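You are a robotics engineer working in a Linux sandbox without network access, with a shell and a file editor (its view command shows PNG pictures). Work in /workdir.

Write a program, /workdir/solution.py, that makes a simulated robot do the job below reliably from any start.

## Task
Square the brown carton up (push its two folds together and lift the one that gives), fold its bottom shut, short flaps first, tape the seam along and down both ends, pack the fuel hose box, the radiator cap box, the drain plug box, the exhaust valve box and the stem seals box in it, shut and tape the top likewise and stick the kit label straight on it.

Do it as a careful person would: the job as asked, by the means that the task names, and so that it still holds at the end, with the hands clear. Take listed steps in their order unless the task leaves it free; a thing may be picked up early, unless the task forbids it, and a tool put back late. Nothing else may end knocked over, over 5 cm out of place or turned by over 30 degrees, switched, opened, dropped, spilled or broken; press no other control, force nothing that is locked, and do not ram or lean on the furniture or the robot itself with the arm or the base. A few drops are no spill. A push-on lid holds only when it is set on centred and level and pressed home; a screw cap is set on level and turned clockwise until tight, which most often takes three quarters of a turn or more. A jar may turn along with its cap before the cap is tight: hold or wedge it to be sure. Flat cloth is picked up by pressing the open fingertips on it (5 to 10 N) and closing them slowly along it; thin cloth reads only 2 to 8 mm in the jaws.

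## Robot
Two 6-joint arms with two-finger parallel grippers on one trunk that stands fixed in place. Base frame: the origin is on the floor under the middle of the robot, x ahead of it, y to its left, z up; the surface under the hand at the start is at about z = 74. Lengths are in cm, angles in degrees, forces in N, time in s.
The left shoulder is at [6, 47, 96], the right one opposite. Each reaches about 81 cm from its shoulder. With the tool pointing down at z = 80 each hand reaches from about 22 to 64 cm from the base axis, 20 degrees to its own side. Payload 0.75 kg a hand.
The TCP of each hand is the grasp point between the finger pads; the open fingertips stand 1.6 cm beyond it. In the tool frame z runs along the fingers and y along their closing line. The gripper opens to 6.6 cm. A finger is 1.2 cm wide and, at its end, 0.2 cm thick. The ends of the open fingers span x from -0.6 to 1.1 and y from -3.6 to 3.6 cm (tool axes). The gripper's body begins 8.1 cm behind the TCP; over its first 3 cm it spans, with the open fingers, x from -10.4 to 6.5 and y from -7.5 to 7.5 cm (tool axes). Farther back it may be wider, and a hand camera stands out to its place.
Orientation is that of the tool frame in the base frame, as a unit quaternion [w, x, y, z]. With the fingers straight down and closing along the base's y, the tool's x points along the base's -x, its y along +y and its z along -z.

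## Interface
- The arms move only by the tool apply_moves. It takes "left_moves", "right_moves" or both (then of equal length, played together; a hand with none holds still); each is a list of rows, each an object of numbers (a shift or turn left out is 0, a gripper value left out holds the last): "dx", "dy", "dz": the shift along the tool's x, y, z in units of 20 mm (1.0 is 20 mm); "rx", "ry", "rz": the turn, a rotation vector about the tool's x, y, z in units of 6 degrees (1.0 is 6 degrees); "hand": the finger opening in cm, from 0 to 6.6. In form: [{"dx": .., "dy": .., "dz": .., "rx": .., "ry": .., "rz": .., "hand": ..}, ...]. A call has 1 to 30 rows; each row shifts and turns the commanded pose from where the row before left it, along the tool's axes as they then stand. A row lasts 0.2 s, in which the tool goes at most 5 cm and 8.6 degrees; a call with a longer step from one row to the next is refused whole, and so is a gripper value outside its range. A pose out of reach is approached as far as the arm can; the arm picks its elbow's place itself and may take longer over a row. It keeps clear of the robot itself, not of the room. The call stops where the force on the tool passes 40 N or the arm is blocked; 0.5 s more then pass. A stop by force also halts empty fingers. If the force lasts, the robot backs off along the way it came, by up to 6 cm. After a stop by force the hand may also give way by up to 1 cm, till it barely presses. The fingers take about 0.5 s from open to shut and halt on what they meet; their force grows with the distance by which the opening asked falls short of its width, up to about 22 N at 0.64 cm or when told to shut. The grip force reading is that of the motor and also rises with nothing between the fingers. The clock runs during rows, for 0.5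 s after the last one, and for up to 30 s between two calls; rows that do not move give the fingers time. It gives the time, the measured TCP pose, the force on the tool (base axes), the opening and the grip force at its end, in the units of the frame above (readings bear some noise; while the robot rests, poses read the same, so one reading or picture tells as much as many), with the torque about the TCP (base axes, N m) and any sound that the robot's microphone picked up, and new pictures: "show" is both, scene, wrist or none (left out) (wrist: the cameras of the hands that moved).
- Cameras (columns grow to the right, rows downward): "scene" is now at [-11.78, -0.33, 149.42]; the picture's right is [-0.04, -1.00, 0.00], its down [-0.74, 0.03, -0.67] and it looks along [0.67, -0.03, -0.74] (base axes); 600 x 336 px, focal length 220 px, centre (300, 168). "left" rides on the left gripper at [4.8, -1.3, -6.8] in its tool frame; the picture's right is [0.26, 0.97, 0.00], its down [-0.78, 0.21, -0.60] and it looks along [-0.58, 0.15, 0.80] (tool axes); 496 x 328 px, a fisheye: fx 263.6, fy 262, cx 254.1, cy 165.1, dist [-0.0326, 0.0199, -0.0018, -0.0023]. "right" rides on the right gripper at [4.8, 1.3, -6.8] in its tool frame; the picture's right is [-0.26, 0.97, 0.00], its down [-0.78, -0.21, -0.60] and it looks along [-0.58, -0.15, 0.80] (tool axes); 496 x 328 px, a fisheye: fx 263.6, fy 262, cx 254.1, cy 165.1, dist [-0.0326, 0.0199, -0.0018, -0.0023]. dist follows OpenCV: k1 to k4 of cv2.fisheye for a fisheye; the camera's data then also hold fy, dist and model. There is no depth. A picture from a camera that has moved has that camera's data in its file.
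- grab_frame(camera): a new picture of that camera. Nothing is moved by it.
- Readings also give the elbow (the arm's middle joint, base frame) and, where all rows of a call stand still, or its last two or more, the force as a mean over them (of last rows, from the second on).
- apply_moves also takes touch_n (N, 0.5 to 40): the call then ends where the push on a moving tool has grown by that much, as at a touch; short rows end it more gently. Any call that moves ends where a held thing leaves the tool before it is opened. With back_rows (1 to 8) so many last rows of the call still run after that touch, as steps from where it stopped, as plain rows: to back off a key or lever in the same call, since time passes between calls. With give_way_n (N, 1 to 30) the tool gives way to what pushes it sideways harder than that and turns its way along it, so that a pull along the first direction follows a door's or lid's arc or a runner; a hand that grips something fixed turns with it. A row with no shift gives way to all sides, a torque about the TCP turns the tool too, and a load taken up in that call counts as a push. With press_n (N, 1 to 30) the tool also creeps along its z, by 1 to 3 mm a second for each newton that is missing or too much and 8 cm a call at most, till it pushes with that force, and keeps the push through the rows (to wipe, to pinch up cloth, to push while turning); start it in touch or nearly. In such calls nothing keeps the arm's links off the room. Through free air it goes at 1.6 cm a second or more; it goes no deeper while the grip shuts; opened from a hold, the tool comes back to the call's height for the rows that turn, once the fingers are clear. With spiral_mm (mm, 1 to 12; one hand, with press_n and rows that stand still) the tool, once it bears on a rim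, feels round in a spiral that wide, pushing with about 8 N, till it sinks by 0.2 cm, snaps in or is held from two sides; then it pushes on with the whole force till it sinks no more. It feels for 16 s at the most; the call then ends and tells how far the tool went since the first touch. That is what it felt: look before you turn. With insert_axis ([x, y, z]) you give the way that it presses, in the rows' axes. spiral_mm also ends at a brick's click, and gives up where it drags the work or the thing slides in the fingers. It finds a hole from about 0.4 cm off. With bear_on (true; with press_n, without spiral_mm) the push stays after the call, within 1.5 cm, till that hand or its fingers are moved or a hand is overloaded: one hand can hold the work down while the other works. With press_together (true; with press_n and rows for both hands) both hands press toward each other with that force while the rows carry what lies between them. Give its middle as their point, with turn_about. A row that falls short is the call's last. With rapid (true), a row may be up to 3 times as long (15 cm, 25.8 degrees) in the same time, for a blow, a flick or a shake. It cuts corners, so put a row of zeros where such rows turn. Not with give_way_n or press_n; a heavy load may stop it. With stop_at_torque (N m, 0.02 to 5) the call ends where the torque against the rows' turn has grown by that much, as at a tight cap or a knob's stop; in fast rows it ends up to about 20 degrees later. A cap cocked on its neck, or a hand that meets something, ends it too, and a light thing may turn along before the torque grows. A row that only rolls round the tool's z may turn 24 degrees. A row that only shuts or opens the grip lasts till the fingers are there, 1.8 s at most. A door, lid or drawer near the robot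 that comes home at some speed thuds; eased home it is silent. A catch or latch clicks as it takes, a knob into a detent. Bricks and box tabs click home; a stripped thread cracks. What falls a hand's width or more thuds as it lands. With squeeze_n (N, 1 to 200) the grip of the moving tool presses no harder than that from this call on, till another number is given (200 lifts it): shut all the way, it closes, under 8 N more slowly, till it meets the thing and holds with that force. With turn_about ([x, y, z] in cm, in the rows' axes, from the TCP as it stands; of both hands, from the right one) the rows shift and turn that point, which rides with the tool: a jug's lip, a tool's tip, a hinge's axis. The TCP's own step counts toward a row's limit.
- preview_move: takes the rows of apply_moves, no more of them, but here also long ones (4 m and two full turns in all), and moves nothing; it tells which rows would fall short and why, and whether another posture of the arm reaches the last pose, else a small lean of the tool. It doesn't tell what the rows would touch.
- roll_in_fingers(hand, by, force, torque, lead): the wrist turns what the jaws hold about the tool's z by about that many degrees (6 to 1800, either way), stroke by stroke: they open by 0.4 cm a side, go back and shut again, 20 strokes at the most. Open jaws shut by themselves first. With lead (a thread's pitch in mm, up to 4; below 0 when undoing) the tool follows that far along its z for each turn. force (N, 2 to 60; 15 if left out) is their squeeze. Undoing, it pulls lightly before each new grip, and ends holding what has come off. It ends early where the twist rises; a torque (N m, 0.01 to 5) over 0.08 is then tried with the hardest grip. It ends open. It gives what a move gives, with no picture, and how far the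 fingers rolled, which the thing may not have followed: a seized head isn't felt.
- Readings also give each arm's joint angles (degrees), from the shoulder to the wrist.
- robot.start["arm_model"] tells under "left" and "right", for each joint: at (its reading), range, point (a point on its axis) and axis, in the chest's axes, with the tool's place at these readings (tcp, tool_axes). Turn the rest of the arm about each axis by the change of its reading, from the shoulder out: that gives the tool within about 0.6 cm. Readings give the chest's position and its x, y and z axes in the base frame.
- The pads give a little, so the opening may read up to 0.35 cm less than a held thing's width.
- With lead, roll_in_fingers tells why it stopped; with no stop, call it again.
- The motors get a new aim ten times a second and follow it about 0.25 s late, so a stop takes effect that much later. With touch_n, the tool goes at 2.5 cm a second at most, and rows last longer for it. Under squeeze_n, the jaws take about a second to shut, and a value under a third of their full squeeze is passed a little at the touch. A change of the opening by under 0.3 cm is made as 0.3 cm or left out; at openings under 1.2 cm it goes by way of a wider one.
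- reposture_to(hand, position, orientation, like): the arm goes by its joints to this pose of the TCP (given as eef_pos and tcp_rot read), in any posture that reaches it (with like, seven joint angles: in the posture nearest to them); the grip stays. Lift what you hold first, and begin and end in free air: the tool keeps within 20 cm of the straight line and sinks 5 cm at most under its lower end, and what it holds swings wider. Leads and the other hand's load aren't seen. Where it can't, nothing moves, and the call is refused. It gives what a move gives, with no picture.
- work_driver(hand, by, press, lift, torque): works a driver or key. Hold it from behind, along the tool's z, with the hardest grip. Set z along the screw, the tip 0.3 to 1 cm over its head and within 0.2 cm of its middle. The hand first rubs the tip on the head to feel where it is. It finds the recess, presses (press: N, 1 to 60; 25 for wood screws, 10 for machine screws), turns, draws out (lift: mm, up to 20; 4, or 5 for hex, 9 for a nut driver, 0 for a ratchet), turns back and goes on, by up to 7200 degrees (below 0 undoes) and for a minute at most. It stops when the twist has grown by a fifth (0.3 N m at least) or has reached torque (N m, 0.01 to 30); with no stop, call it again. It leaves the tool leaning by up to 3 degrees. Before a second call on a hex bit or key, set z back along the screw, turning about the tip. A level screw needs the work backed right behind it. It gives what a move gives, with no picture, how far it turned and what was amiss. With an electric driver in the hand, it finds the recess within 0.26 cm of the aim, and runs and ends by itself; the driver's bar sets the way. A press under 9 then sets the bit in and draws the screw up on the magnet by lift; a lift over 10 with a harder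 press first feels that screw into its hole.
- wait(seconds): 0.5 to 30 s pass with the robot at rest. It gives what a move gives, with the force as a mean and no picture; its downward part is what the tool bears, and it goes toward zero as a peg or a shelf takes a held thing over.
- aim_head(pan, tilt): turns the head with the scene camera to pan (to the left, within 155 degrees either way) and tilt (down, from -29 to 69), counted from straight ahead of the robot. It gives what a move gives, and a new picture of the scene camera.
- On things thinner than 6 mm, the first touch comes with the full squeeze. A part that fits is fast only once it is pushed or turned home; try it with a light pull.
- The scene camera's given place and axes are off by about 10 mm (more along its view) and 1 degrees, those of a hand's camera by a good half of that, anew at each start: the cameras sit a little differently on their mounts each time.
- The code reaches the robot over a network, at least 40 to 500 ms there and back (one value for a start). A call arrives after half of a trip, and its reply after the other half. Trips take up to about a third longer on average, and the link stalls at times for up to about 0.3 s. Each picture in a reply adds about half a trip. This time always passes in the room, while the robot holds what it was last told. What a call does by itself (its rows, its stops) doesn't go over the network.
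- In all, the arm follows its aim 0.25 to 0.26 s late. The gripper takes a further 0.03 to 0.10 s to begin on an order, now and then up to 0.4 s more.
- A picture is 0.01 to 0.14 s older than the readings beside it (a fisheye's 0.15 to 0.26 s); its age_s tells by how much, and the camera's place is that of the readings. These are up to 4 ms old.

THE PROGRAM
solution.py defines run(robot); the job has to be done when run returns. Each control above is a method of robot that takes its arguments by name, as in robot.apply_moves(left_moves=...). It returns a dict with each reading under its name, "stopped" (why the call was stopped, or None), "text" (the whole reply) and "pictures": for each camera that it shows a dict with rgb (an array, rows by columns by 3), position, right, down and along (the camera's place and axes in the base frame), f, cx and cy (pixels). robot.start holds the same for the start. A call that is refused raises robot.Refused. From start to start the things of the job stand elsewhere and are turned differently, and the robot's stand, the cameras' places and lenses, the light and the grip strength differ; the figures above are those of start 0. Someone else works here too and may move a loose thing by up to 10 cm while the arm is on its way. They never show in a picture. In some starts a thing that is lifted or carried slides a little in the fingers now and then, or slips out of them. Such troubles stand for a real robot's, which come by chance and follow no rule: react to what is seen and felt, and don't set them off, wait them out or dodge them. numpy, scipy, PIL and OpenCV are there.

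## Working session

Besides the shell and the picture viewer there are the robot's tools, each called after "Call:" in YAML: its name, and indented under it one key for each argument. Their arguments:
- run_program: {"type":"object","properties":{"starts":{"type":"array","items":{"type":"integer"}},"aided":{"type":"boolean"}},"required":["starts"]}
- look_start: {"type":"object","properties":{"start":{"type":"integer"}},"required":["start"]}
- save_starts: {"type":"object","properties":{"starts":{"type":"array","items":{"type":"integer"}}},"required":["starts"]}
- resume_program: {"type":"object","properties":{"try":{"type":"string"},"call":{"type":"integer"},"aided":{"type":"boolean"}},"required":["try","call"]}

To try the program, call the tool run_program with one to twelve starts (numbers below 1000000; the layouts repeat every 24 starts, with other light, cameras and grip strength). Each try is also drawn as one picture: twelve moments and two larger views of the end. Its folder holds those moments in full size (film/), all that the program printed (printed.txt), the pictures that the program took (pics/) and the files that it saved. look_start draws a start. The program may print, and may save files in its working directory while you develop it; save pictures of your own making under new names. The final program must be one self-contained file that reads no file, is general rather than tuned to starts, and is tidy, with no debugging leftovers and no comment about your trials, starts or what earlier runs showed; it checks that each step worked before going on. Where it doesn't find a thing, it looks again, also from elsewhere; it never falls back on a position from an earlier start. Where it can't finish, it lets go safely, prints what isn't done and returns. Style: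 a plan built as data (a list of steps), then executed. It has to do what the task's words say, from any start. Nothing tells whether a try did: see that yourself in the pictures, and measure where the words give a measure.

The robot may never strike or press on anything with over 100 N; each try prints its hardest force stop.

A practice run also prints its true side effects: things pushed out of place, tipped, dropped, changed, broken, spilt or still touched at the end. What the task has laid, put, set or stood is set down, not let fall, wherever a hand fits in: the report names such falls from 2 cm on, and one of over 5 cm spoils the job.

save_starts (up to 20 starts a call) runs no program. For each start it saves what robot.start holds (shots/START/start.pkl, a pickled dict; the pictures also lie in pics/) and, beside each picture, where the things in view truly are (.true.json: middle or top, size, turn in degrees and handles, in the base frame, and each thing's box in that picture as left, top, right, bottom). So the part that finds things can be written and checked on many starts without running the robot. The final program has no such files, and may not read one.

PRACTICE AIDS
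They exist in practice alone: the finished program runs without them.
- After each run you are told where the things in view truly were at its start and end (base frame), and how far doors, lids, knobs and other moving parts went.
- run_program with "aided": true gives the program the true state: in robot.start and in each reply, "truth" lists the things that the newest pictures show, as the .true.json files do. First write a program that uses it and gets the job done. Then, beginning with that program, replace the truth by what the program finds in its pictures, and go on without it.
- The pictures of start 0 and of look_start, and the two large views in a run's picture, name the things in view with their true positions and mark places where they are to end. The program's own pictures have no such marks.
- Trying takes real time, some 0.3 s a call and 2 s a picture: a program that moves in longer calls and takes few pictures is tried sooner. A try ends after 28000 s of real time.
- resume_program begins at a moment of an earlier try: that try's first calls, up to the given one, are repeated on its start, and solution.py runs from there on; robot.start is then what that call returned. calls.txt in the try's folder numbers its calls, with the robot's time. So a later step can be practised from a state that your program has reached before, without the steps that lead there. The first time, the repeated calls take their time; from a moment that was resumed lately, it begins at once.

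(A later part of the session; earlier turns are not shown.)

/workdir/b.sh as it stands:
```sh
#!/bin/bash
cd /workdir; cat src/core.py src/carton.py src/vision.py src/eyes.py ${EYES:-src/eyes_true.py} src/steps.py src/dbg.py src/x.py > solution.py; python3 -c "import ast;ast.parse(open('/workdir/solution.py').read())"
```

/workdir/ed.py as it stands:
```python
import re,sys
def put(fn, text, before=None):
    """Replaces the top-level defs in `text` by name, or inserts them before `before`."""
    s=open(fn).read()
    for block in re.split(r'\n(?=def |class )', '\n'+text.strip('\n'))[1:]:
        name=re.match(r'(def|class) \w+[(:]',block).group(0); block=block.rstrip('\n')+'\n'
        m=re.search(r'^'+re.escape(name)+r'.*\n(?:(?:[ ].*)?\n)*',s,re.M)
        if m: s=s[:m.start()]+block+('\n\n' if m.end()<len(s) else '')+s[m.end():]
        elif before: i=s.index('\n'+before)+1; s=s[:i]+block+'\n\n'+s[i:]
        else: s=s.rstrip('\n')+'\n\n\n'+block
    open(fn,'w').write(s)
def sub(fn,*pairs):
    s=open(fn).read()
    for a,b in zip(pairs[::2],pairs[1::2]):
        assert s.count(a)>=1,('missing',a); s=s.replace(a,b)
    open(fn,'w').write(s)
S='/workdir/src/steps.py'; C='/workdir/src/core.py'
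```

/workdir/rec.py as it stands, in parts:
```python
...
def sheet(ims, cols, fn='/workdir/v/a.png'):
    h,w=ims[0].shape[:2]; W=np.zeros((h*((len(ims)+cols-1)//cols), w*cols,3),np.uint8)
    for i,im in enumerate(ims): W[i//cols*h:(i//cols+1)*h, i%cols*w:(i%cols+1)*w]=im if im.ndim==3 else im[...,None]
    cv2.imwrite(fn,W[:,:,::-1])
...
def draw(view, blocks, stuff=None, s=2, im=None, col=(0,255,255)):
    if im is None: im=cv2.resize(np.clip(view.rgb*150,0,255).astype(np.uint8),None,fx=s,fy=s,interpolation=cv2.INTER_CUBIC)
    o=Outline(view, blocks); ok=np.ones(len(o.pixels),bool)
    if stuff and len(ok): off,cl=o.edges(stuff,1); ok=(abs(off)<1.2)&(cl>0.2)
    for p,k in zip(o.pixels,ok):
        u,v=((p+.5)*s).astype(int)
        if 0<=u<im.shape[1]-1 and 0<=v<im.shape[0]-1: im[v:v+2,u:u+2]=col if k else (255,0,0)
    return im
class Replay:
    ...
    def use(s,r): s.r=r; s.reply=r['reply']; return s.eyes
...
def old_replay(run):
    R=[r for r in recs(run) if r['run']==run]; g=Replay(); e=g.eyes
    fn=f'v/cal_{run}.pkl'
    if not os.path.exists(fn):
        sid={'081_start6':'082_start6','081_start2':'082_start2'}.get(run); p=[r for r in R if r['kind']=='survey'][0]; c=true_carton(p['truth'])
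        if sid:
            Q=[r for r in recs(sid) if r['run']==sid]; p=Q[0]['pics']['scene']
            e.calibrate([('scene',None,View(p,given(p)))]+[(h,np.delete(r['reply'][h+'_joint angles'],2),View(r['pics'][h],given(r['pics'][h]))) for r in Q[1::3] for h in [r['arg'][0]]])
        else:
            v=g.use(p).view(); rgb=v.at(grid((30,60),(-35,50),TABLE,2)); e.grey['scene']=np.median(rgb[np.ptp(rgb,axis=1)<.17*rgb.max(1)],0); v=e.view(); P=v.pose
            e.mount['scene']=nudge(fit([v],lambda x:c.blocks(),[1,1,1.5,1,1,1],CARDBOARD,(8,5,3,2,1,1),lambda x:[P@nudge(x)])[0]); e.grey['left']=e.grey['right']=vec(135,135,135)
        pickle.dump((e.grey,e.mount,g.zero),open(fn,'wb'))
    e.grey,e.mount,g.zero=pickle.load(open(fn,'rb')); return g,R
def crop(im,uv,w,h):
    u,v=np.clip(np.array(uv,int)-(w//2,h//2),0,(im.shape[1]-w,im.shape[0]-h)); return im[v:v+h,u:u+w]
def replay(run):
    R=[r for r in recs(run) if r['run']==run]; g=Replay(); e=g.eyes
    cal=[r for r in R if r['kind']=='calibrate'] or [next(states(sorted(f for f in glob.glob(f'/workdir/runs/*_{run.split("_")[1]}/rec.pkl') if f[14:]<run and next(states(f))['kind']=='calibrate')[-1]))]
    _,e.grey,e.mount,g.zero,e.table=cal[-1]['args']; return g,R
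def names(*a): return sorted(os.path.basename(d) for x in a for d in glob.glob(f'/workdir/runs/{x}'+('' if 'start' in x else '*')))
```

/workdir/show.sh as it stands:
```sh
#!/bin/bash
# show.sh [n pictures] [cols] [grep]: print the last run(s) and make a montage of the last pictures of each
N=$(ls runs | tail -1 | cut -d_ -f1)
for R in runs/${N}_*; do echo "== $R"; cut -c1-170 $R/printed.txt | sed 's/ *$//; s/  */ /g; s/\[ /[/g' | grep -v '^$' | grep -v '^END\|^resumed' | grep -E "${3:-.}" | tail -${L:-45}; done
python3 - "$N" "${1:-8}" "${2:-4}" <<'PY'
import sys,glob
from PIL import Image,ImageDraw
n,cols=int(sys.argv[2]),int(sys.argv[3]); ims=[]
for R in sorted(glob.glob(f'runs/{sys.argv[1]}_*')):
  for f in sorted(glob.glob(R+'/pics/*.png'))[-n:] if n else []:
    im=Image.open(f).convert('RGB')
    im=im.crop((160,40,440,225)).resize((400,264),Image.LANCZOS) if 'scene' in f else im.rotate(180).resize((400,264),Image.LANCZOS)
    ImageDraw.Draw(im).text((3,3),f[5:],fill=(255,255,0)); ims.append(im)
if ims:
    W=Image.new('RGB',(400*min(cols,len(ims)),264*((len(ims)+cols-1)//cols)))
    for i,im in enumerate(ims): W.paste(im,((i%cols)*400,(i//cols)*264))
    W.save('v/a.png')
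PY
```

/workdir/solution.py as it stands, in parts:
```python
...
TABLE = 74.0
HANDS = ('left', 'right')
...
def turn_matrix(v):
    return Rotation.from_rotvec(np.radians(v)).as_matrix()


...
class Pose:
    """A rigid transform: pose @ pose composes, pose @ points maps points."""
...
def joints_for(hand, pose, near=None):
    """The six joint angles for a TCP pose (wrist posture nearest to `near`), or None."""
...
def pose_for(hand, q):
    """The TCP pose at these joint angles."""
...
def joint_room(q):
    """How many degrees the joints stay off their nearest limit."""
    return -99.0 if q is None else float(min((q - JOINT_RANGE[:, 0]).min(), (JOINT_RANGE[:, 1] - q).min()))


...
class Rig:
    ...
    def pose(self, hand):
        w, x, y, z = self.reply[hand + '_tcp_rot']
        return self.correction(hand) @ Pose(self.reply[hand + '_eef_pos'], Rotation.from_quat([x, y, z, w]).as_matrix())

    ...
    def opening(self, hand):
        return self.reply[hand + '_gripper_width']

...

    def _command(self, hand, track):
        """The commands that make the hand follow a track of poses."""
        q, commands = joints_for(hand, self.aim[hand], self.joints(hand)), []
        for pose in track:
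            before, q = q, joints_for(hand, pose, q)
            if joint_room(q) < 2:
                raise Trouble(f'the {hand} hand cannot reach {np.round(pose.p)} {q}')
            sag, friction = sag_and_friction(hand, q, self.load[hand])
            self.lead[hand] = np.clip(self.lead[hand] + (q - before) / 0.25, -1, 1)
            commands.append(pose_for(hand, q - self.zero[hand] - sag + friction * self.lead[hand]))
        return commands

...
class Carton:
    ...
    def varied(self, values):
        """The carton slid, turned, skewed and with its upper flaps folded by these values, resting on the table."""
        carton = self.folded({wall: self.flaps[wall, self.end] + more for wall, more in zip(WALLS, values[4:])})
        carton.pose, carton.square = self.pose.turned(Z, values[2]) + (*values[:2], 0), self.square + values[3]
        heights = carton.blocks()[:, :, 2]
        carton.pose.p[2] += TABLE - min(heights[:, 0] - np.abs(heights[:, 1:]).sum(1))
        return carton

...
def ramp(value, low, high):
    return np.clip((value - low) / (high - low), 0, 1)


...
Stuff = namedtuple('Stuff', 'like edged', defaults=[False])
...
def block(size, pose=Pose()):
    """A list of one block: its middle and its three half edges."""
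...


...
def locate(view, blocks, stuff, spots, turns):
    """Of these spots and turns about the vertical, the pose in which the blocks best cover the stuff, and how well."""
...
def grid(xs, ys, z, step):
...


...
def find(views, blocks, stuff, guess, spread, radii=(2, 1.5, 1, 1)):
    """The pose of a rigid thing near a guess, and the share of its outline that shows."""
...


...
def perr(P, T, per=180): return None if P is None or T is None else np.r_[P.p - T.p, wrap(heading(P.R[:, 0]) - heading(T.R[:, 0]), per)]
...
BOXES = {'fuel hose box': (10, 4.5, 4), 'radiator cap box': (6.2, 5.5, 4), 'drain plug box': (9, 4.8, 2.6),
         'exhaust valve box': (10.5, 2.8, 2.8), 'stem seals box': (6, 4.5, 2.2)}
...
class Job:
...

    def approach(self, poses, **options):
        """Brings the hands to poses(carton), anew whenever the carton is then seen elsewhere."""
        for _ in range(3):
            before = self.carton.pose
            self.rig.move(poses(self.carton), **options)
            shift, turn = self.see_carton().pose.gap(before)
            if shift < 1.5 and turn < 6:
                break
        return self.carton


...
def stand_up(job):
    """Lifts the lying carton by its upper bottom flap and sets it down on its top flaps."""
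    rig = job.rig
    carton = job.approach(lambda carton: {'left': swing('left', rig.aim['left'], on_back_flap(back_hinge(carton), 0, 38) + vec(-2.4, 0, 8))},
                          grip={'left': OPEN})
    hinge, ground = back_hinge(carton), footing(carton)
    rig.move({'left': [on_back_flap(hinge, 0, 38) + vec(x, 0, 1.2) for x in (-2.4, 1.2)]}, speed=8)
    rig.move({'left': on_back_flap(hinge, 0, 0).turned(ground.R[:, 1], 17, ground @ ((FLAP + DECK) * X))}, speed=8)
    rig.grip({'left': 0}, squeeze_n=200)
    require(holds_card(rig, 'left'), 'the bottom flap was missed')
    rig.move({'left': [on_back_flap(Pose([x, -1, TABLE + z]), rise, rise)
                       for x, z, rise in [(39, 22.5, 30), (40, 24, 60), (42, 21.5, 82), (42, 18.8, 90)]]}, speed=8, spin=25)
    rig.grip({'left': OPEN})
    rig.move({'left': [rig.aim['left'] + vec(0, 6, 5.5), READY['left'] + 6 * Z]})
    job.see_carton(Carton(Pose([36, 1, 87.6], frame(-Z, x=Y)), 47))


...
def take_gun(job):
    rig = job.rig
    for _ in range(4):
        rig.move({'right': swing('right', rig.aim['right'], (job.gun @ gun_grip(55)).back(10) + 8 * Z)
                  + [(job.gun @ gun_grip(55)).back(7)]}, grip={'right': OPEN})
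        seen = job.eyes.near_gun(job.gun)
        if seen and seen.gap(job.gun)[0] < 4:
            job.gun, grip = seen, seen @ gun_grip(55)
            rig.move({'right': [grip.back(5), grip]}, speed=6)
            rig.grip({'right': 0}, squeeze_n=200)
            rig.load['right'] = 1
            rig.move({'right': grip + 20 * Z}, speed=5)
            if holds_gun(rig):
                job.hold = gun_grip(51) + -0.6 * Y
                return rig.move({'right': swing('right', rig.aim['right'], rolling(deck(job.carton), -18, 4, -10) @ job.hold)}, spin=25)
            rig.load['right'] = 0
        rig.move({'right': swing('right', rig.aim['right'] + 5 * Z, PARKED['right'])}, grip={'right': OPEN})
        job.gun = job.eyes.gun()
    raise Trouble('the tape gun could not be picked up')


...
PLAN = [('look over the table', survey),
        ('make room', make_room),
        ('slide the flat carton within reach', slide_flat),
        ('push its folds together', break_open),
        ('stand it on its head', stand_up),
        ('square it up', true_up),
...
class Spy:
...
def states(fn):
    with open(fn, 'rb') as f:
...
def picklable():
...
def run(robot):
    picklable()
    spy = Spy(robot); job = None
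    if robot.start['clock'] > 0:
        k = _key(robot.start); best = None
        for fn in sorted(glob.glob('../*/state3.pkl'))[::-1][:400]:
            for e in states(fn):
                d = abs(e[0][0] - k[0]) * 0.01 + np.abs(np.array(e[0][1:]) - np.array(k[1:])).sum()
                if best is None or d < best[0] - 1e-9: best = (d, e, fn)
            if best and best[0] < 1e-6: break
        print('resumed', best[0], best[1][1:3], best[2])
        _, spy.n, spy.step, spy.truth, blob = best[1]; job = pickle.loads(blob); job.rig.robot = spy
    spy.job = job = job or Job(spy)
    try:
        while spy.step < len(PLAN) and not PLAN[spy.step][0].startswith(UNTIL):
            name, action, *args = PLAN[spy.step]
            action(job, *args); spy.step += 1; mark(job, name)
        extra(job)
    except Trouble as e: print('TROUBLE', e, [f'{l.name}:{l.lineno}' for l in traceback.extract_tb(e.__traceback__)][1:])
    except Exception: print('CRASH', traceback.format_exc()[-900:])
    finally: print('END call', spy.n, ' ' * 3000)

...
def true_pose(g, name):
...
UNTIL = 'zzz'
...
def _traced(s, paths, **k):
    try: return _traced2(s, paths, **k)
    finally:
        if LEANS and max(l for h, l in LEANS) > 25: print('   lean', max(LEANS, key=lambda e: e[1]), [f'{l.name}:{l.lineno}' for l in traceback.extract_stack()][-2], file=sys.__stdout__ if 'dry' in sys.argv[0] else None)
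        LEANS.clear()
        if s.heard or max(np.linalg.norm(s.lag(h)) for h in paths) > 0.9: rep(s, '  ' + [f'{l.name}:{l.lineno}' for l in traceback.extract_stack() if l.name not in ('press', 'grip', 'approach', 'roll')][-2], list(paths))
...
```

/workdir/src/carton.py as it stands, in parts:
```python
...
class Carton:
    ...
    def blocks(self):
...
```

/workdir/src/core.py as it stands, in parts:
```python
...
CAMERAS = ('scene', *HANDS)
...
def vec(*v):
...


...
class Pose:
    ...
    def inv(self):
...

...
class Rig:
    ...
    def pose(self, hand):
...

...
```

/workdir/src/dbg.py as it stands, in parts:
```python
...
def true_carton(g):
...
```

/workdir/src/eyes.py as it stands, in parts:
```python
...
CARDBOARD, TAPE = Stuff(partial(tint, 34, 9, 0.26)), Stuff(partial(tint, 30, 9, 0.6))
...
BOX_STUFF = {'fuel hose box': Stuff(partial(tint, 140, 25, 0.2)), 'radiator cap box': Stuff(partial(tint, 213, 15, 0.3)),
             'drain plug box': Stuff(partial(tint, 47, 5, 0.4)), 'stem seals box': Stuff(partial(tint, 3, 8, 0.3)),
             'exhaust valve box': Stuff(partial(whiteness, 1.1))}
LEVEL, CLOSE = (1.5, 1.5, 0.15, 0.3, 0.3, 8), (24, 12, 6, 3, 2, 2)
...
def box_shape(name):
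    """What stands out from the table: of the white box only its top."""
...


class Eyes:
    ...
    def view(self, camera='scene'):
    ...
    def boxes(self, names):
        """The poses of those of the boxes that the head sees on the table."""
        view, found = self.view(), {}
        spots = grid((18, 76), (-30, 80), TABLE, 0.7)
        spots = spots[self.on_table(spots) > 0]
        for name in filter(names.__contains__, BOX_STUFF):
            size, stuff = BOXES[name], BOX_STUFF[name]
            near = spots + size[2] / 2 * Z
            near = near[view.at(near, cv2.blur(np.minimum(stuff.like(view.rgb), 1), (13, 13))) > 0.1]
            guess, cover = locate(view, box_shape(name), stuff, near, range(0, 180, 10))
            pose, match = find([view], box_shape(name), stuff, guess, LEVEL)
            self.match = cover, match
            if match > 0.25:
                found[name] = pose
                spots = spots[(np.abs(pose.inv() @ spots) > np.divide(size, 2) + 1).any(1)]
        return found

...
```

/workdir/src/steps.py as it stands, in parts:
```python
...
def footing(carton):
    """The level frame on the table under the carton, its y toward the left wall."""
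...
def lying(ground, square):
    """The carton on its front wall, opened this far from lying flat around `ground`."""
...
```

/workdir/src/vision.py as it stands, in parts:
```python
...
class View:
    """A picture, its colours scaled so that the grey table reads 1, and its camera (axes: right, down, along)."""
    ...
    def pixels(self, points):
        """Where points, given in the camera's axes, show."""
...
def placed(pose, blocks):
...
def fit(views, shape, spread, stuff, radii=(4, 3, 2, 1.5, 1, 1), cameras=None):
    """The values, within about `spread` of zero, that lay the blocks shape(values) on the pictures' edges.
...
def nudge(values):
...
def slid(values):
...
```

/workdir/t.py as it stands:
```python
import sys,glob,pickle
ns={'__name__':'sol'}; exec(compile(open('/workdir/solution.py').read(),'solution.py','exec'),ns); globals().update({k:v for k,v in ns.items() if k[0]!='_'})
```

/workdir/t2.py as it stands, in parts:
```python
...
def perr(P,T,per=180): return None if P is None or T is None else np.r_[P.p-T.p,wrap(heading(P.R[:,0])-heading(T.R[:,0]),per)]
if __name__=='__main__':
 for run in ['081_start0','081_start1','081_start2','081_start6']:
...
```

Call:
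run_program:
  starts: [0,1,2,3]
  aided: true

```text
start 0: the program ran to its end; ended at 98 s after 47 calls; force stops 0; side effects: kit plugs is still touched; picture: runs/083_start0/film.png
truly, at the start (base frame, cm): brown carton middle [28.2, 3.3, 74.2], turned -86.0 degrees; fuel hose box middle [32.9, 42.8, 76.0], turned -5.0 degrees; brown carton inside top [23.7, 3.0, 82.8], turned -86.0 degrees; radiator cap box middle [38.2, 30.0, 76.0], turned -171.0 degrees; drain plug box middle [27.4, 25.6, 75.3], turned -78.0 degrees; exhaust valve box middle [51.4, -2.0, 75.4], turned -96.0 degrees; stem seals box middle [52.0, 32.1, 75.1], turned -68.0 degrees; kit label middle [43.5, -40.1, 81.5], turned -114.0 degrees; brown carton back top flap middle [38.6, -13.1, 75.2], turned to 0.0 degrees (shut 90.0, open 0.0); brown carton back wall middle [29.2, -13.6, 75.2], turned to 178.0 degrees (shut 90.0, open 0.0); brown carton front top flap middle [37.5, 3.9, 74.2], turned to 0.0 degrees (shut 90.0, open 0.0); brown carton left top flap middle [36.9, 7.4, 74.9], turned to 0.0 degrees (shut 90.0, open 0.0); brown carton left wall middle [28.0, 6.8, 74.9], turned to 2.0 degrees (shut 90.0, open 0.0); brown carton back bottom flap middle [19.9, -14.2, 75.2], turned to 0.0 degrees (shut 90.0, open 0.0); brown carton front bottom flap middle [18.8, 2.7, 74.2], turned to 0.0 degrees (shut 90.0, open 0.0); brown carton left bottom flap middle [19.0, 6.3, 74.9], turned to 0.0 degrees (shut 90.0, open 0.0)
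truly, at the end (base frame, cm): brown carton middle [28.2, 3.3, 74.2], turned -86.0 degrees; fuel hose box middle [32.9, 42.8, 76.0], turned -5.0 degrees; brown carton inside top [23.7, 3.0, 82.8], turned -86.0 degrees; radiator cap box middle [38.2, 30.0, 76.0], turned -171.0 degrees; drain plug box middle [27.4, 25.6, 83.1], turned -77.0 degrees; exhaust valve box middle [51.4, -2.0, 75.4], turned -96.0 degrees; stem seals box middle [52.0, 32.1, 75.1], turned -68.0 degrees; kit label middle [43.5, -40.1, 81.5], turned -114.0 degrees; brown carton left wall middle [28.0, 6.8, 74.9], turned to 2.0 degrees (shut 90.0, open 0.0); brown carton left top flap middle [36.9, 7.4, 74.9], turned to 0.0 degrees (shut 90.0, open 0.0); brown carton left bottom flap middle [19.0, 6.3, 74.9], turned to 0.0 degrees (shut 90.0, open 0.0); brown carton front top flap middle [37.5, 3.9, 74.2], turned to 0.0 degrees (shut 90.0, open 0.0); red tape gun middle [27.9, -43.8, 76.9], turned 96.0 degrees; brown carton back wall middle [29.2, -13.6, 75.2], turned to 178.0 degrees (shut 90.0, open 0.0); brown carton back top flap middle [38.6, -13.1, 75.2], turned to 0.0 degrees (shut 90.0, open 0.0); brown carton back bottom flap middle [19.9, -14.2, 75.2], turned to 0.0 degrees (shut 90.0, open 0.0)
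truly, parts that move: brown carton back top flap turns from 90 (shut) to 0 (open) degrees: 0 at the start, 0 to 0 on the way, 0 at the end; brown carton back wall turns from 90 (shut) to 0 (open) degrees: 178 at the start, 178 to 178 on the way, 178 at the end; brown carton front top flap turns from 90 (shut) to 0 (open) degrees: 0 at the start, 0 to 0 on the way, 0 at the end; brown carton left top flap turns from 90 (shut) to 0 (open) degrees: 0 at the start, 0 to 0 on the way, 0 at the end; brown carton left wall turns from 90 (shut) to 0 (open) degrees: 2 at the start, 2 to 2 on the way, 2 at the end; brown carton back bottom flap turns from 90 (shut) to 0 (open) degrees: 0 at the start, 0 to 0 on the way, 0 at the end; brown carton front bottom flap turns from 90 (shut) to 0 (open) degrees: 0 at the start, 0 to 0 on the way, 0 at the end; brown carton left bottom flap turns from 90 (shut) to 0 (open) degrees: 0 at the start, 0 to 0 on the way, 0 at the end

start 1: the program ran to its end; ended at 107 s after 47 calls; force stops 0; side effects: kit valve is still touched; picture: runs/083_start1/film.png
truly, at the start (base frame, cm): fuel hose box middle [43.6, 32.1, 76.0], turned -37.0 degrees; brown carton inside top [41.0, -3.5, 82.8], turned -104.0 degrees; radiator cap box middle [38.1, 45.1, 76.0], turned 112.0 degrees; drain plug box middle [34.7, 22.9, 75.3], turned 1.0 degrees; exhaust valve box middle [52.3, 15.8, 75.4], turned 106.0 degrees; stem seals box middle [31.3, 31.8, 75.1], turned 11.0 degrees; kit label middle [55.9, -44.1, 81.5], turned -66.0 degrees; brown carton back wall middle [41.4, -21.1, 75.2], turned to 178.0 degrees (shut 90.0, open 0.0); brown carton back bottom flap middle [32.2, -18.8, 75.2], turned to 0.0 degrees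 (shut 90.0, open 0.0); brown carton front bottom flap middle [36.3, -2.3, 74.2], turned to 0.0 degrees (shut 90.0, open 0.0); brown carton back top flap middle [50.5, -23.3, 75.2], turned to 0.0 degrees (shut 90.0, open 0.0); brown carton left wall middle [46.2, -1.1, 74.9], turned to 2.0 degrees (shut 90.0, open 0.0); brown carton left bottom flap middle [37.5, 1.0, 74.9], turned to 0.0 degrees (shut 90.0, open 0.0); brown carton front top flap middle [54.5, -6.8, 74.2], turned to 0.0 degrees (shut 90.0, open 0.0); brown carton left top flap middle [54.9, -3.3, 74.9], turned to 0.0 degrees (shut 90.0, open 0.0); red tape gun middle [37.1, -47.2, 76.9], turned 70.0 degrees
truly, at the end (base frame, cm): brown carton middle [45.4, -4.6, 74.2], turned -104.0 degrees; fuel hose box middle [43.6, 32.1, 76.0], turned -37.0 degrees; brown carton inside top [41.0, -3.5, 82.8], turned -104.0 degrees; radiator cap box middle [38.1, 45.1, 76.0], turned 112.0 degrees; drain plug box middle [34.7, 22.9, 75.3], turned 1.0 degrees; exhaust valve box middle [52.6, 15.5, 83.4], turned 106.0 degrees; stem seals box middle [31.3, 31.8, 75.1], turned 11.0 degrees; kit label middle [55.9, -44.1, 81.5], turned -66.0 degrees; brown carton left wall middle [46.2, -1.1, 74.9], turned to 2.0 degrees (shut 90.0, open 0.0); brown carton left top flap middle [54.9, -3.3, 74.9], turned to 0.0 degrees (shut 90.0, open 0.0); brown carton left bottom flap middle [37.5, 1.0, 74.9], turned to 0.0 degrees (shut 90.0, open 0.0); brown carton front top flap middle [54.5, -6.8, 74.2], turned to 0.0 degrees (shut 90.0, open 0.0); brown carton front bottom flap middle [36.3, -2.3, 74.2], turned to 0.0 degrees (shut 90.0, open 0.0); leaflet middle [77.1, -5.6, 87.3], turned -84.0 degrees; red tape gun middle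 [37.1, -47.2, 76.9], turned 70.0 degrees; brown carton back wall middle [41.4, -21.1, 75.2], turned to 178.0 degrees (shut 90.0, open 0.0)
truly, parts that move: brown carton back wall turns from 90 (shut) to 0 (open) degrees: 178 at the start, 178 to 178 on the way, 178 at the end; brown carton back bottom flap turns from 90 (shut) to 0 (open) degrees: 0 at the start, 0 to 0 on the way, 0 at the end; brown carton front bottom flap turns from 90 (shut) to 0 (open) degrees: 0 at the start, 0 to 0 on the way, 0 at the end; brown carton back top flap turns from 90 (shut) to 0 (open) degrees: 0 at the start, 0 to 0 on the way, 0 at the end; brown carton left wall turns from 90 (shut) to 0 (open) degrees: 2 at the start, 2 to 2 on the way, 2 at the end; brown carton left bottom flap turns from 90 (shut) to 0 (open) degrees: 0 at the start, 0 to 0 on the way, 0 at the end; brown carton front top flap turns from 90 (shut) to 0 (open) degrees: 0 at the start, 0 to 0 on the way, 0 at the end; brown carton left top flap turns from 90 (shut) to 0 (open) degrees: 0 at the start, 0 to 0 on the way, 0 at the end

start 2: the program ran to its end; ended at 107 s after 47 calls; force stops 0; side effects: kit valve is still touched; picture: runs/083_start2/film.png
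truly, at the start (base frame, cm): brown carton middle [47.2, 3.3, 74.2], turned -96.0 degrees; fuel hose box middle [49.7, 32.6, 76.0], turned -1.0 degrees; brown carton inside top [42.7, 3.8, 82.8], turned -96.0 degrees; radiator cap box middle [42.2, 21.4, 76.0], turned -96.0 degrees; drain plug box middle [32.1, 23.6, 75.3], turned -151.0 degrees; exhaust valve box middle [61.5, 33.3, 75.4], turned -142.0 degrees; stem seals box middle [51.0, 25.0, 75.1], turned 68.0 degrees; kit label middle [58.5, -45.5, 81.5], turned -90.0 degrees; brown carton back bottom flap middle [36.0, -12.6, 75.2], turned to 0.0 degrees (shut 90.0, open 0.0); brown carton back wall middle [45.3, -13.6, 75.2], turned to 178.0 degrees (shut 90.0, open 0.0); brown carton front bottom flap middle [37.8, 4.3, 74.2], turned to 0.0 degrees (shut 90.0, open 0.0); brown carton left bottom flap middle [38.6, 7.8, 74.9], turned to 0.0 degrees (shut 90.0, open 0.0); brown carton left wall middle [47.5, 6.8, 74.9], turned to 2.0 degrees (shut 90.0, open 0.0); brown carton back top flap middle [54.6, -14.6, 75.2], turned to 0.0 degrees (shut 90.0, open 0.0); brown carton left top flap middle [56.5, 5.8, 74.9], turned to 0.0 degrees (shut 90.0, open 0.0); brown carton front top flap middle [56.5, 2.2, 74.2], turned to 0.0 degrees (shut 90.0, open 0.0)
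truly, at the end (base frame, cm): fuel hose box middle [49.7, 32.6, 76.0], turned -1.0 degrees; brown carton inside top [42.7, 3.8, 82.8], turned -96.0 degrees; radiator cap box middle [42.2, 21.4, 76.0], turned -96.0 degrees; drain plug box middle [32.1, 23.6, 75.3], turned -151.0 degrees; exhaust valve box middle [61.5, 33.3, 83.1], turned -142.0 degrees; stem seals box middle [51.0, 25.0, 75.1], turned 68.0 degrees; kit label middle [58.5, -45.5, 81.5], turned -90.0 degrees; brown carton left top flap middle [56.5, 5.8, 74.9], turned to 0.0 degrees (shut 90.0, open 0.0); brown carton left wall middle [47.5, 6.8, 74.9], turned to 2.0 degrees (shut 90.0, open 0.0); brown carton left bottom flap middle [38.6, 7.8, 74.9], turned to 0.0 degrees (shut 90.0, open 0.0); red tape gun middle [35.0, -44.6, 76.9], turned 90.0 degrees; brown carton front bottom flap middle [37.8, 4.3, 74.2], turned to 0.0 degrees (shut 90.0, open 0.0); leaflet middle [78.9, -5.0, 87.3], turned -90.0 degrees
truly, parts that move: brown carton back bottom flap turns from 90 (shut) to 0 (open) degrees: 0 at the start, 0 to 0 on the way, 0 at the end; brown carton back wall turns from 90 (shut) to 0 (open) degrees: 178 at the start, 178 to 178 on the way, 178 at the end; brown carton front bottom flap turns from 90 (shut) to 0 (open) degrees: 0 at the start, 0 to 0 on the way, 0 at the end; brown carton left bottom flap turns from 90 (shut) to 0 (open) degrees: 0 at the start, 0 to 0 on the way, 0 at the end; brown carton left wall turns from 90 (shut) to 0 (open) degrees: 2 at the start, 2 to 2 on the way, 2 at the end; brown carton back top flap turns from 90 (shut) to 0 (open) degrees: 0 at the start, 0 to 0 on the way, 0 at the end; brown carton left top flap turns from 90 (shut) to 0 (open) degrees: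 0 at the start, 0 to 0 on the way, 0 at the end; brown carton front top flap turns from 90 (shut) to 0 (open) degrees: 0 at the start, 0 to 0 on the way, 0 at the end

start 3: the program ran to its end; ended at 112 s after 47 calls; force stops 0; side effects: kit fuel is still touched; picture: runs/083_start3/film.png
truly, at the start (base frame, cm): brown carton middle [38.8, 0.4, 74.2], turned -76.0 degrees; fuel hose box middle [40.0, 21.4, 76.0], turned -174.0 degrees; brown carton inside top [34.5, -0.7, 82.8], turned -76.0 degrees; radiator cap box middle [31.7, 35.6, 76.0], turned 22.0 degrees; drain plug box middle [61.4, 11.3, 75.3], turned 73.0 degrees; exhaust valve box middle [54.6, 27.9, 75.4], turned 59.0 degrees; stem seals box middle [44.1, 43.0, 75.1], turned -155.0 degrees; kit label middle [48.5, -48.3, 81.5], turned -82.0 degrees; brown carton front bottom flap middle [29.7, -1.8, 74.2], turned to 0.0 degrees (shut 90.0, open 0.0); brown carton left bottom flap middle [29.2, 1.7, 74.9], turned to 0.0 degrees (shut 90.0, open 0.0); brown carton back bottom flap middle [33.8, -18.3, 75.2], turned to 0.0 degrees (shut 90.0, open 0.0); brown carton back wall middle [42.9, -16.1, 75.2], turned to 178.0 degrees (shut 90.0, open 0.0); brown carton left wall middle [37.9, 3.8, 74.9], turned to 2.0 degrees (shut 90.0, open 0.0); brown carton front top flap middle [47.9, 2.7, 74.2], turned to 0.0 degrees (shut 90.0, open 0.0); brown carton left top flap middle [46.7, 6.0, 74.9], turned to 0.0 degrees (shut 90.0, open 0.0); brown carton back top flap middle [52.0, -13.8, 75.2], turned to 0.0 degrees (shut 90.0, open 0.0)
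truly, at the end (base frame, cm): brown carton middle [38.8, 0.4, 74.2], turned -76.0 degrees; fuel hose box middle [40.0, 21.4, 84.0], turned -174.0 degrees; brown carton inside top [34.5, -0.7, 82.8], turned -76.0 degrees; radiator cap box middle [31.7, 35.6, 76.0], turned 22.0 degrees; drain plug box middle [61.4, 11.3, 75.3], turned 73.0 degrees; exhaust valve box middle [54.6, 27.9, 75.4], turned 59.0 degrees; stem seals box middle [44.1, 43.0, 75.1], turned -155.0 degrees; kit label middle [48.5, -48.3, 81.5], turned -82.0 degrees; brown carton left top flap middle [46.7, 6.0, 74.9], turned to 0.0 degrees (shut 90.0, open 0.0); brown carton left wall middle [37.9, 3.8, 74.9], turned to 2.0 degrees (shut 90.0, open 0.0); brown carton front top flap middle [47.9, 2.7, 74.2], turned to 0.0 degrees (shut 90.0, open 0.0); brown carton left bottom flap middle [29.2, 1.7, 74.9], turned to 0.0 degrees (shut 90.0, open 0.0); brown carton front bottom flap middle [29.7, -1.8, 74.2], turned to 0.0 degrees (shut 90.0, open 0.0); red tape gun middle [33.2, -52.1, 76.9], turned 95.0 degrees; brown carton back top flap middle [52.0, -13.8, 75.2], turned to 0.0 degrees (shut 90.0, open 0.0); brown carton back wall middle [42.9, -16.1, 75.2], turned to 178.0 degrees (shut 90.0, open 0.0)
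truly, parts that move: brown carton front bottom flap turns from 90 (shut) to 0 (open) degrees: 0 at the start, 0 to 0 on the way, 0 at the end; brown carton left bottom flap turns from 90 (shut) to 0 (open) degrees: 0 at the start, 0 to 0 on the way, 0 at the end; brown carton back bottom flap turns from 90 (shut) to 0 (open) degrees: 0 at the start, 0 to 0 on the way, 0 at the end; brown carton back wall turns from 90 (shut) to 0 (open) degrees: 178 at the start, 178 to 178 on the way, 178 at the end; brown carton left wall turns from 90 (shut) to 0 (open) degrees: 2 at the start, 2 to 2 on the way, 2 at the end; brown carton front top flap turns from 90 (shut) to 0 (open) degrees: 0 at the start, 0 to 0 on the way, 0 at the end; brown carton left top flap turns from 90 (shut) to 0 (open) degrees: 0 at the start, 0 to 0 on the way, 0 at the end; brown carton back top flap turns from 90 (shut) to 0 (open) degrees: 0 at the start, 0 to 0 on the way, 0 at the end
```

```bash
cd /workdir; L=12 ./show.sh 0; grep -h "^cal\|EYE" runs/083*/printed.txt | cut -c1-170 | head -30
```

```text
== runs/083_start0
 EYE box drain plu [0.9 -0.2 -0.3 0.5] 0.73
CRASH Traceback (most recent call last):
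 File "solution.py", line 1473, in run
 action(job, *args); spy.step += 1; mark(job, name)
 ~~~~~~^^^^^^^^^^^^
 File "solution.py", line 939, in make_room
 at = free_spot(job, name, grip, border) @ grip
 ~~~~~~~~~^^^^^^^^^^^^^^^^^^^^^^^^^
 File "solution.py", line 921, in free_spot
 if (edge[:, 1].min() > border and job.eyes.on_table(edge) and stretch(spot) < 56
 ~~~~~~~~~~~~~~~~~^^^^^^
ValueError: The truth value of an array with more than one element is ambiguous. Use a.any() or a.all()
== runs/083_start1
@40 t86 look over the table
CRASH Traceback (most recent call last):
 File "solution.py", line 1473, in run
 action(job, *args); spy.step += 1; mark(job, name)
 ~~~~~~^^^^^^^^^^^^
 File "solution.py", line 939, in make_room
 at = free_spot(job, name, grip, border) @ grip
 ~~~~~~~~~^^^^^^^^^^^^^^^^^^^^^^^^^
 File "solution.py", line 921, in free_spot
 if (edge[:, 1].min() > border and job.eyes.on_table(edge) and stretch(spot) < 56
 ~~~~~~~~~~~~~~~~~^^^^^^
ValueError: The truth value of an array with more than one element is ambiguous. Use a.any() or a.all()
== runs/083_start2
@40 t87 look over the table
CRASH Traceback (most recent call last):
 File "solution.py", line 1473, in run
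 action(job, *args); spy.step += 1; mark(job, name)
 ~~~~~~^^^^^^^^^^^^
 File "solution.py", line 939, in make_room
 at = free_spot(job, name, grip, border) @ grip
 ~~~~~~~~~^^^^^^^^^^^^^^^^^^^^^^^^^
 File "solution.py", line 921, in free_spot
 if (edge[:, 1].min() > border and job.eyes.on_table(edge) and stretch(spot) < 56
 ~~~~~~~~~~~~~~~~~^^^^^^
ValueError: The truth value of an array with more than one element is ambiguous. Use a.any() or a.all()
== runs/083_start3
@40 t91 look over the table
CRASH Traceback (most recent call last):
 File "solution.py", line 1473, in run
 action(job, *args); spy.step += 1; mark(job, name)
 ~~~~~~^^^^^^^^^^^^
 File "solution.py", line 939, in make_room
 at = free_spot(job, name, grip, border) @ grip
 ~~~~~~~~~^^^^^^^^^^^^^^^^^^^^^^^^^
 File "solution.py", line 921, in free_spot
 if (edge[:, 1].min() > border and job.eyes.on_table(edge) and stretch(spot) < 56
 ~~~~~~~~~~~~~~~~~^^^^^^
ValueError: The truth value of an array with more than one element is ambiguous. Use a.any() or a.all()
cal 0.38 [ 0.8 -0.  -0.1]
   EYE label  [ 0.8 -0.   0.  -0.3] 0.95
   EYE box drain plu [ 0.9 -0.2 -0.1  0.2] 0.85
   EYE box drain plu [ 0.9 -0.2 -0.3  0.5] 0.73
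cal 0.44 [ 0.1  0.2 -0.1]
   EYE boxes fuel hose None [0.8 0.8]
   EYE boxes radiator  [  1.6   0.6   0.  -10.9] [0.8 0.8]
cal 0.48 [ 0.2 -0.2 -0.1]
   EYE boxes radiator  [  0.8  -0.1  -0.  -13.5] [0.8 1. ]
cal 0.41 [ 0.3  0.4 -0.1]
   EYE label  [ 0.6  0.9  0.  -0.4] 0.87
```

```bash
cd /workdir && python3 - <<'E'
from rec import *
ims=[]
for run in names('083'):
    g,R=replay(run); r=[r for r in R if r['kind']=='boxes'][0]; e=g.use(r); v=e.view(); g.truth=r['truth']
    uv=v.pixels(v.pose.inv()@vec(42,30,76))*5
    im=None
    for n,P in r['res'].items(): im=draw(v,placed(P,box_shape(n)),BOX_STUFF[n],5,im)
    ims.append(crop(im,uv,420,380))
    m=sum(np.minimum(s.like(v.rgb),1)[...,None]*c for s,c in zip(BOX_STUFF.values(),[(0,255,0),(0,90,255),(255,255,0),(255,0,0),(200,200,200)]))
    ims.append(crop(cv2.resize(np.clip(m,0,255).astype(np.uint8),None,fx=5,fy=5,interpolation=0),uv,420,380))
sheet(ims,4)
E
```

```text
(no output)
```

View /workdir/v/a.png

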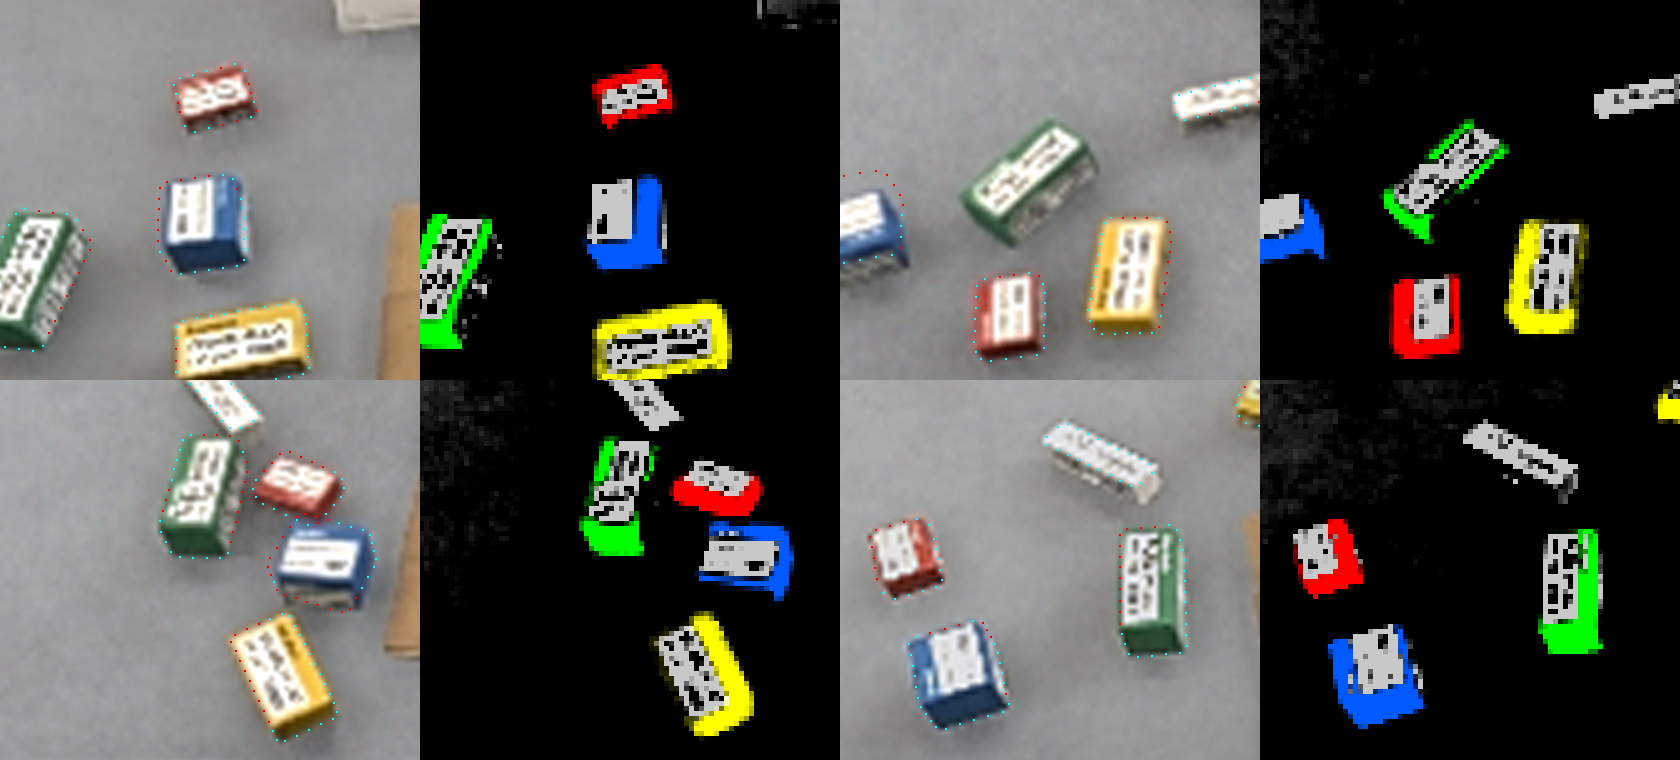

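```bash
cd /workdir && python3 - <<'E'
from ed import *
EY='src/eyes.py'
s=open(EY).read(); a=s.index("        view, found = self.view(), {}"); b=s.index("            self.match = cover")
s=s[:a]+'''        view, found = self.view(), {}
        table = np.where(np.abs(view.rgb - 1).max(-1, keepdims=True) < 0.3, view.rgb, 1)
        view.rgb /= cv2.medianBlur((table * 128).astype(np.uint8), 41) / 128
        spots = grid((18, 76), (-30, 80), TABLE, 0.7)
        spots = spots[self.on_table(spots) > 0]
        for name in filter(names.__contains__, BOX_STUFF):
            size, colour = BOXES[name], BOX_STUFF[name].like
            stuff = Stuff(lambda rgb: 0.4 * np.minimum(colour(rgb), 1) + 0.6 * ramp(np.abs(rgb - 1).max(-1), 0.1, 0.25), True)
            near = spots + size[2] / 2 * Z
            near = near[view.at(near, cv2.blur(np.minimum(colour(view.rgb), 1), (15, 15))) > 0.06]
            guess, cover = locate(view, block(size), stuff, near, range(0, 180, 10))
            pose, match = find([view], block(size), stuff, guess, LEVEL)
'''+s[b:]
open(EY,'w').write(s)
sub(S,"job.eyes.on_table(edge) and","job.eyes.on_table(edge).min() > 3 and")
E
./b.sh; cat > tb.py <<'E'
from rec import *
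import time
for run in names(*sys.argv[1:]):
    old=run<'083'; g,R=(old_replay if old else replay)(run); E=[]; t0=time.time()
    for r in R:
        e=g.use(r); g.truth=r['truth']
        if old: e.table=np.array([[0,1,-60.],[1,0,-68]])
        if r['kind']=='boxes':
            N=r['arg'] if old else r['args'][0]; f=e.boxes(N)
            for n in N:
                d=perr(f.get(n),true_pose(g,n))
                if d is None or (abs(d)>[1.2,1.2,1,8]).any(): print(run,r['n'],n,d)
                else: E.append(d)
    if E: print(run,len(E),np.mean(E,0),np.std(E,0),round(time.time()-t0))
E
python3 tb.py 081 083
cat > dry.py <<'E'
#!/usr/bin/env python3
# dry.py RUN CALL: kinematic dry run of solution.py from a mark; the eyes return what is expected
from t import *
import t,io,contextlib
ns=t.ns; picklable()
def dry(run,call=None):
    E=list(states(run+'/state3.pkl')); e=[e for e in E if e[1]==call][-1] if call else E[0]
    job=pickle.loads(e[4]); rig=job.rig
    class Fake:
        Refused=ValueError
        def __init__(s): s.P=dict(rig.sent); s.q={h:joints_for(h,s.P[h]) for h in HANDS}; s.w={h:2.0 for h in HANDS}; s.room=(99,); s.start=s.r(); s.t=0
        def r(s):
            d={'clock':0,'stopped':None,'text':'clock'}
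            for h in HANDS:
                q=joints_for(h,s.P[h],s.q[h]); s.q[h]=s.q[h] if q is None else q
                P=(pose_for(h,s.q[h]+rig.zero[h])@pose_for(h,s.q[h]).inv()).inv()@rig.aim[h]; x,y,z,w=Rotation.from_matrix(P.R).as_quat()
                d.update({h+'_eef_pos':P.p,h+'_tcp_rot':[w,x,y,z],h+'_joint angles':np.insert(s.q[h],2,0),h+'_force':[0,0,0],h+'_torque':[0,0,0],h+'_gripper_width':s.w[h]})
            return d
        def apply_moves(s,**k):
            at=[f'{l.name}:{l.lineno}' for l in traceback.extract_stack() if l.filename=='solution.py' and l.name not in('call','move','_traced','_traced2','grip','approach','press','roll')][-1]
            s.t+=0.8+0.2*len(k.get('left_moves') or k['right_moves'])
            for h in HANDS:
                for r in k.get(h+'_moves',[]):
                    s.P[h]=s.P[h]@Pose(2*vec(r['dx'],r['dy'],r['dz']),turn_matrix(6*vec(r['rx'],r['ry'],r['rz']))); q=joints_for(h,s.P[h],s.q[h]); s.q[h]=s.q[h] if q is None else q
                    s.room=min(s.room,(round(joint_room(s.q[h])),h,at,s.q[h].round().tolist()))
            return s.r()
        def reposture_to(s,hand,position,orientation,like):
            w,x,y,z=orientation; s.P[hand]=Pose(position,Rotation.from_quat([x,y,z,w]).as_matrix()); s.q[hand]=np.delete(like,2); return s.r()
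        def __getattr__(s,n): return lambda **k: s.r()
    f=Fake(); rig.robot=Spy(f); ns['require']=lambda *a:0; ns['holds_gun']=ns['holds_card']=lambda *a:True; real=job.eyes
    class Blind:
        held_gun=near_gun=near_label=held_label=laid_label=lambda s,g,*a: g
        on_table=staticmethod(real.on_table)
        def carton(s,g,*a,**k): return np.atleast_1d(g)[0].varied(np.zeros(8))
        def box(s,n,g,*a): f.w['left']=BOXES[n][1]; s.n=n; return g
        def boxes(s,n): return job.boxes
        def gun(s): return job.gun
        def label(s): return job.label
        def __getattr__(s,n): return lambda *a,**k: True
    spot=ns['free_spot']
    def fs(job,name,*a): job.boxes[name]=spot(job,name,*a); return job.boxes[name]
    ns['free_spot']=fs; job.eyes=Blind(); step=e[2]; todo=[]
    while step<len(PLAN) and not PLAN[step][0].startswith(UNTIL): todo.append(PLAN[step]); step+=1
    try:
      for name,action,*args in todo+[('extra',extra)]:
        f.room=(99,)
        with contextlib.redirect_stdout(io.StringIO()): action(job,*args)
        if f.room[0]<5: print(name,*f.room)
      print('dry ok',run[-10:],round(f.t))
    except Trouble as x:
        print('DRY FAIL',run[-10:],name,x,[f'{l.name}:{l.lineno} {l.line[:70]}' for l in traceback.extract_tb(x.__traceback__) if l.filename=='solution.py' and l.name not in('move','_command','_traced','_traced2','in_step','swing')])
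    ns['free_spot']=spot
for run in sorted(glob.glob(f'/workdir/runs/{sys.argv[1]}'+('' if 'start' in sys.argv[1] else '*'))): dry(run,*map(int,sys.argv[2:]))
E
time ./dry.py 083
```

```text
081_start0 10 [-0.  -0.1 -0.   0.1] [0.1 0.2 0.  2.2] 2
081_start1 25 [-0.3 -0.5 -0.  -0. ] [0.1 0.2 0.  1.7] 4
081_start2 41 radiator cap box [-0.  -0.6 -0.  10.2]
081_start2 77 radiator cap box [ 0.  -0.6 -0.  10.3]
081_start2 28 [ 0.2 -0.5 -0.  -0.1] [0.1 0.1 0.  2.4] 4
081_start6 25 [ 0.1 -0.2 -0.   0.1] [0.1 0.1 0.  3.2] 4
083_start0 5 [ 0.7 -0.1 -0.  -0. ] [0.1 0.1 0.  2.2] 1
083_start1 5 [-0.6 -0.2  0.   1.3] [0.3 0.3 0.  3. ] 1
083_start2 5 [ 0.4 -0.4 -0.  -2. ] [0.1 0.1 0.  3.3] 1
083_start3 5 [ 0.3  0.1 -0.   0.5] [0.2 0.1 0.  2.3] 1
dry ok 083_start0 763Traceback (most recent call last):
  File "/workdir/./dry.py", line 53, in <module>
    for run in sorted(glob.glob(f'/workdir/runs/{sys.argv[1]}'+('' if 'start' in sys.argv[1] else '*'))): dry(run,*map(int,sys.argv[2:]))
                                                                                                          ~~~^^^^^^^^^^^^^^^^^^^^^^^^^^^^
  File "/workdir/./dry.py", line 47, in dry
    with contextlib.redirect_stdout(io.StringIO()): action(job,*args)
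                                                    ~~~~~~^^^^^^^^^^^
  File "solution.py", line 1250, in pack
    grip = take_box(job, name)
  File "solution.py", line 893, in take_box
    grip = box_grip(job, name)[1]
           ~~~~~~~~^^^^^^^^^^^
  File "solution.py", line 875, in box_grip
    box, (length, width, height) = job.boxes[name], BOXES[name]
                                   ~~~~~~~~~^^^^^^
KeyError: 'fuel hose box'

real	0m6.340s
user	0m6.405s
sys	0m0.084s
```

```bash
cd /workdir && ./dry.py 083_start2; ./dry.py 083_start3; cat > tcal.py <<'E'
from rec import *
import t as T
np.set_printoptions(precision=2)
def shots_of(r): return [(n,q,View(p,P)) for n,q,p,P in r['args'][0]]
if __name__=='__main__':
  for run in names(*sys.argv[1:]):
    g,R=replay(run); r=R[0]; shots=shots_of(r); c=true_carton(r['truth']); _,grey,mount,zero,_=r['args']
    for n,q,v in shots: v.rgb/=grey[n]
    read=[v.pose for _,_,v in shots]; G=footing(r['res'])
    def cams(x): return [(P if q is None else pose_for(n,q+zero[n]+x[3:15].reshape(2,6)[HANDS.index(n)])@pose_for(n,q).inv()@P)@mount[n]@nudge(x[15:33].reshape(3,6)[CAMERAS.index(n)]) for (n,q,_),P in zip(shots,read)]
    def shape(x):
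        T.ns['FLAP']=8.6+x[33]; T.ns['LENGTH']=24+x[34]; B=lying(G@slid(x)+x[35]*Z,2).blocks()
        for i in range(12):
            if i%3: B[i,1]*=1+x[36]/2/np.linalg.norm(B[i,1])
        T.ns['FLAP']=8.6; T.ns['LENGTH']=24; return B
    sp=[2,2,3]+2*[1,1,1,2.5,2.5,3]+[1,1,1.5,1,1,1]+2*[.5,.5,1,.4,.4,.4]+[.5]*4
    x,m=fit([v for _,_,v in shots],shape,sp,CARDBOARD,(3,2,1.5,1,1,1),cams)
    print(run,'%.2f'%m,(G@slid(x)).p-footing(c).p,x[33:],x[15:21])
    if run[-1]=='0': sheet([crop(draw(v,shape(x),CARDBOARD,2),v.pixels(v.pose.inv()@G@vec(13,8,0))*2,520,380) for _,_,v in shots[1:13:2]],3)
E
python3 tcal.py 083
```

```text
DRY FAIL 083_start2 lay the label on the right hand cannot reach [28. -5. 96.] [  81.9   42.2   66.7  123.4 -104.5   29.4] ["lay_label:1293 rig.move({'right': way})"]
083_start0 0.38 [ 0.82 -0.03  0.  ] [-0.03  0.09 -0.03 -0.08] [ 0.07 -0.01  0.09  0.   -0.03 -0.04]
083_start1 0.45 [-0.07  0.16  0.  ] [ 0.01  0.35 -0.05 -0.01] [ 0.05  0.03 -0.76 -0.05 -0.05  0.19]
083_start2 0.49 [ 0.17 -0.21  0.  ] [-0.02  0.17  0.12 -0.11] [-0.05  0.11 -0.51  0.03 -0.04  0.43]
083_start3 0.43 [0.38 0.35 0.  ] [-0.04  0.16 -0.04 -0.07] [-0.01  0.14 -0.81 -0.06  0.01  0.17]Traceback (most recent call last):
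  File "/workdir/./dry.py", line 53, in <module>
    for run in sorted(glob.glob(f'/workdir/runs/{sys.argv[1]}'+('' if 'start' in sys.argv[1] else '*'))): dry(run,*map(int,sys.argv[2:]))
                                                                                                          ~~~^^^^^^^^^^^^^^^^^^^^^^^^^^^^
  File "/workdir/./dry.py", line 47, in dry
    with contextlib.redirect_stdout(io.StringIO()): action(job,*args)
                                                    ~~~~~~^^^^^^^^^^^
  File "solution.py", line 941, in make_room
    grip = take_box(job, name)
  File "solution.py", line 894, in take_box
    rig.move({'left': swing('left', rig.aim['left'], (job.boxes[name] @ grip).back(6) + 4 * Z)}, grip={'left': OPEN})
                                                      ~~~~~~~~~~~~~~~~^~~~~~
  File "solution.py", line 84, in __matmul__
    return np.asarray(other, float) @ self.R.T + self.p
           ~~~~~~~~~~~~~~~~~~~~~~~~~^~~~~~~~~~
ValueError: matmul: Input operand 0 does not have enough dimensions (has 0, gufunc core with signature (n?,k),(k,m?)->(n?,m?) requires 1)
```

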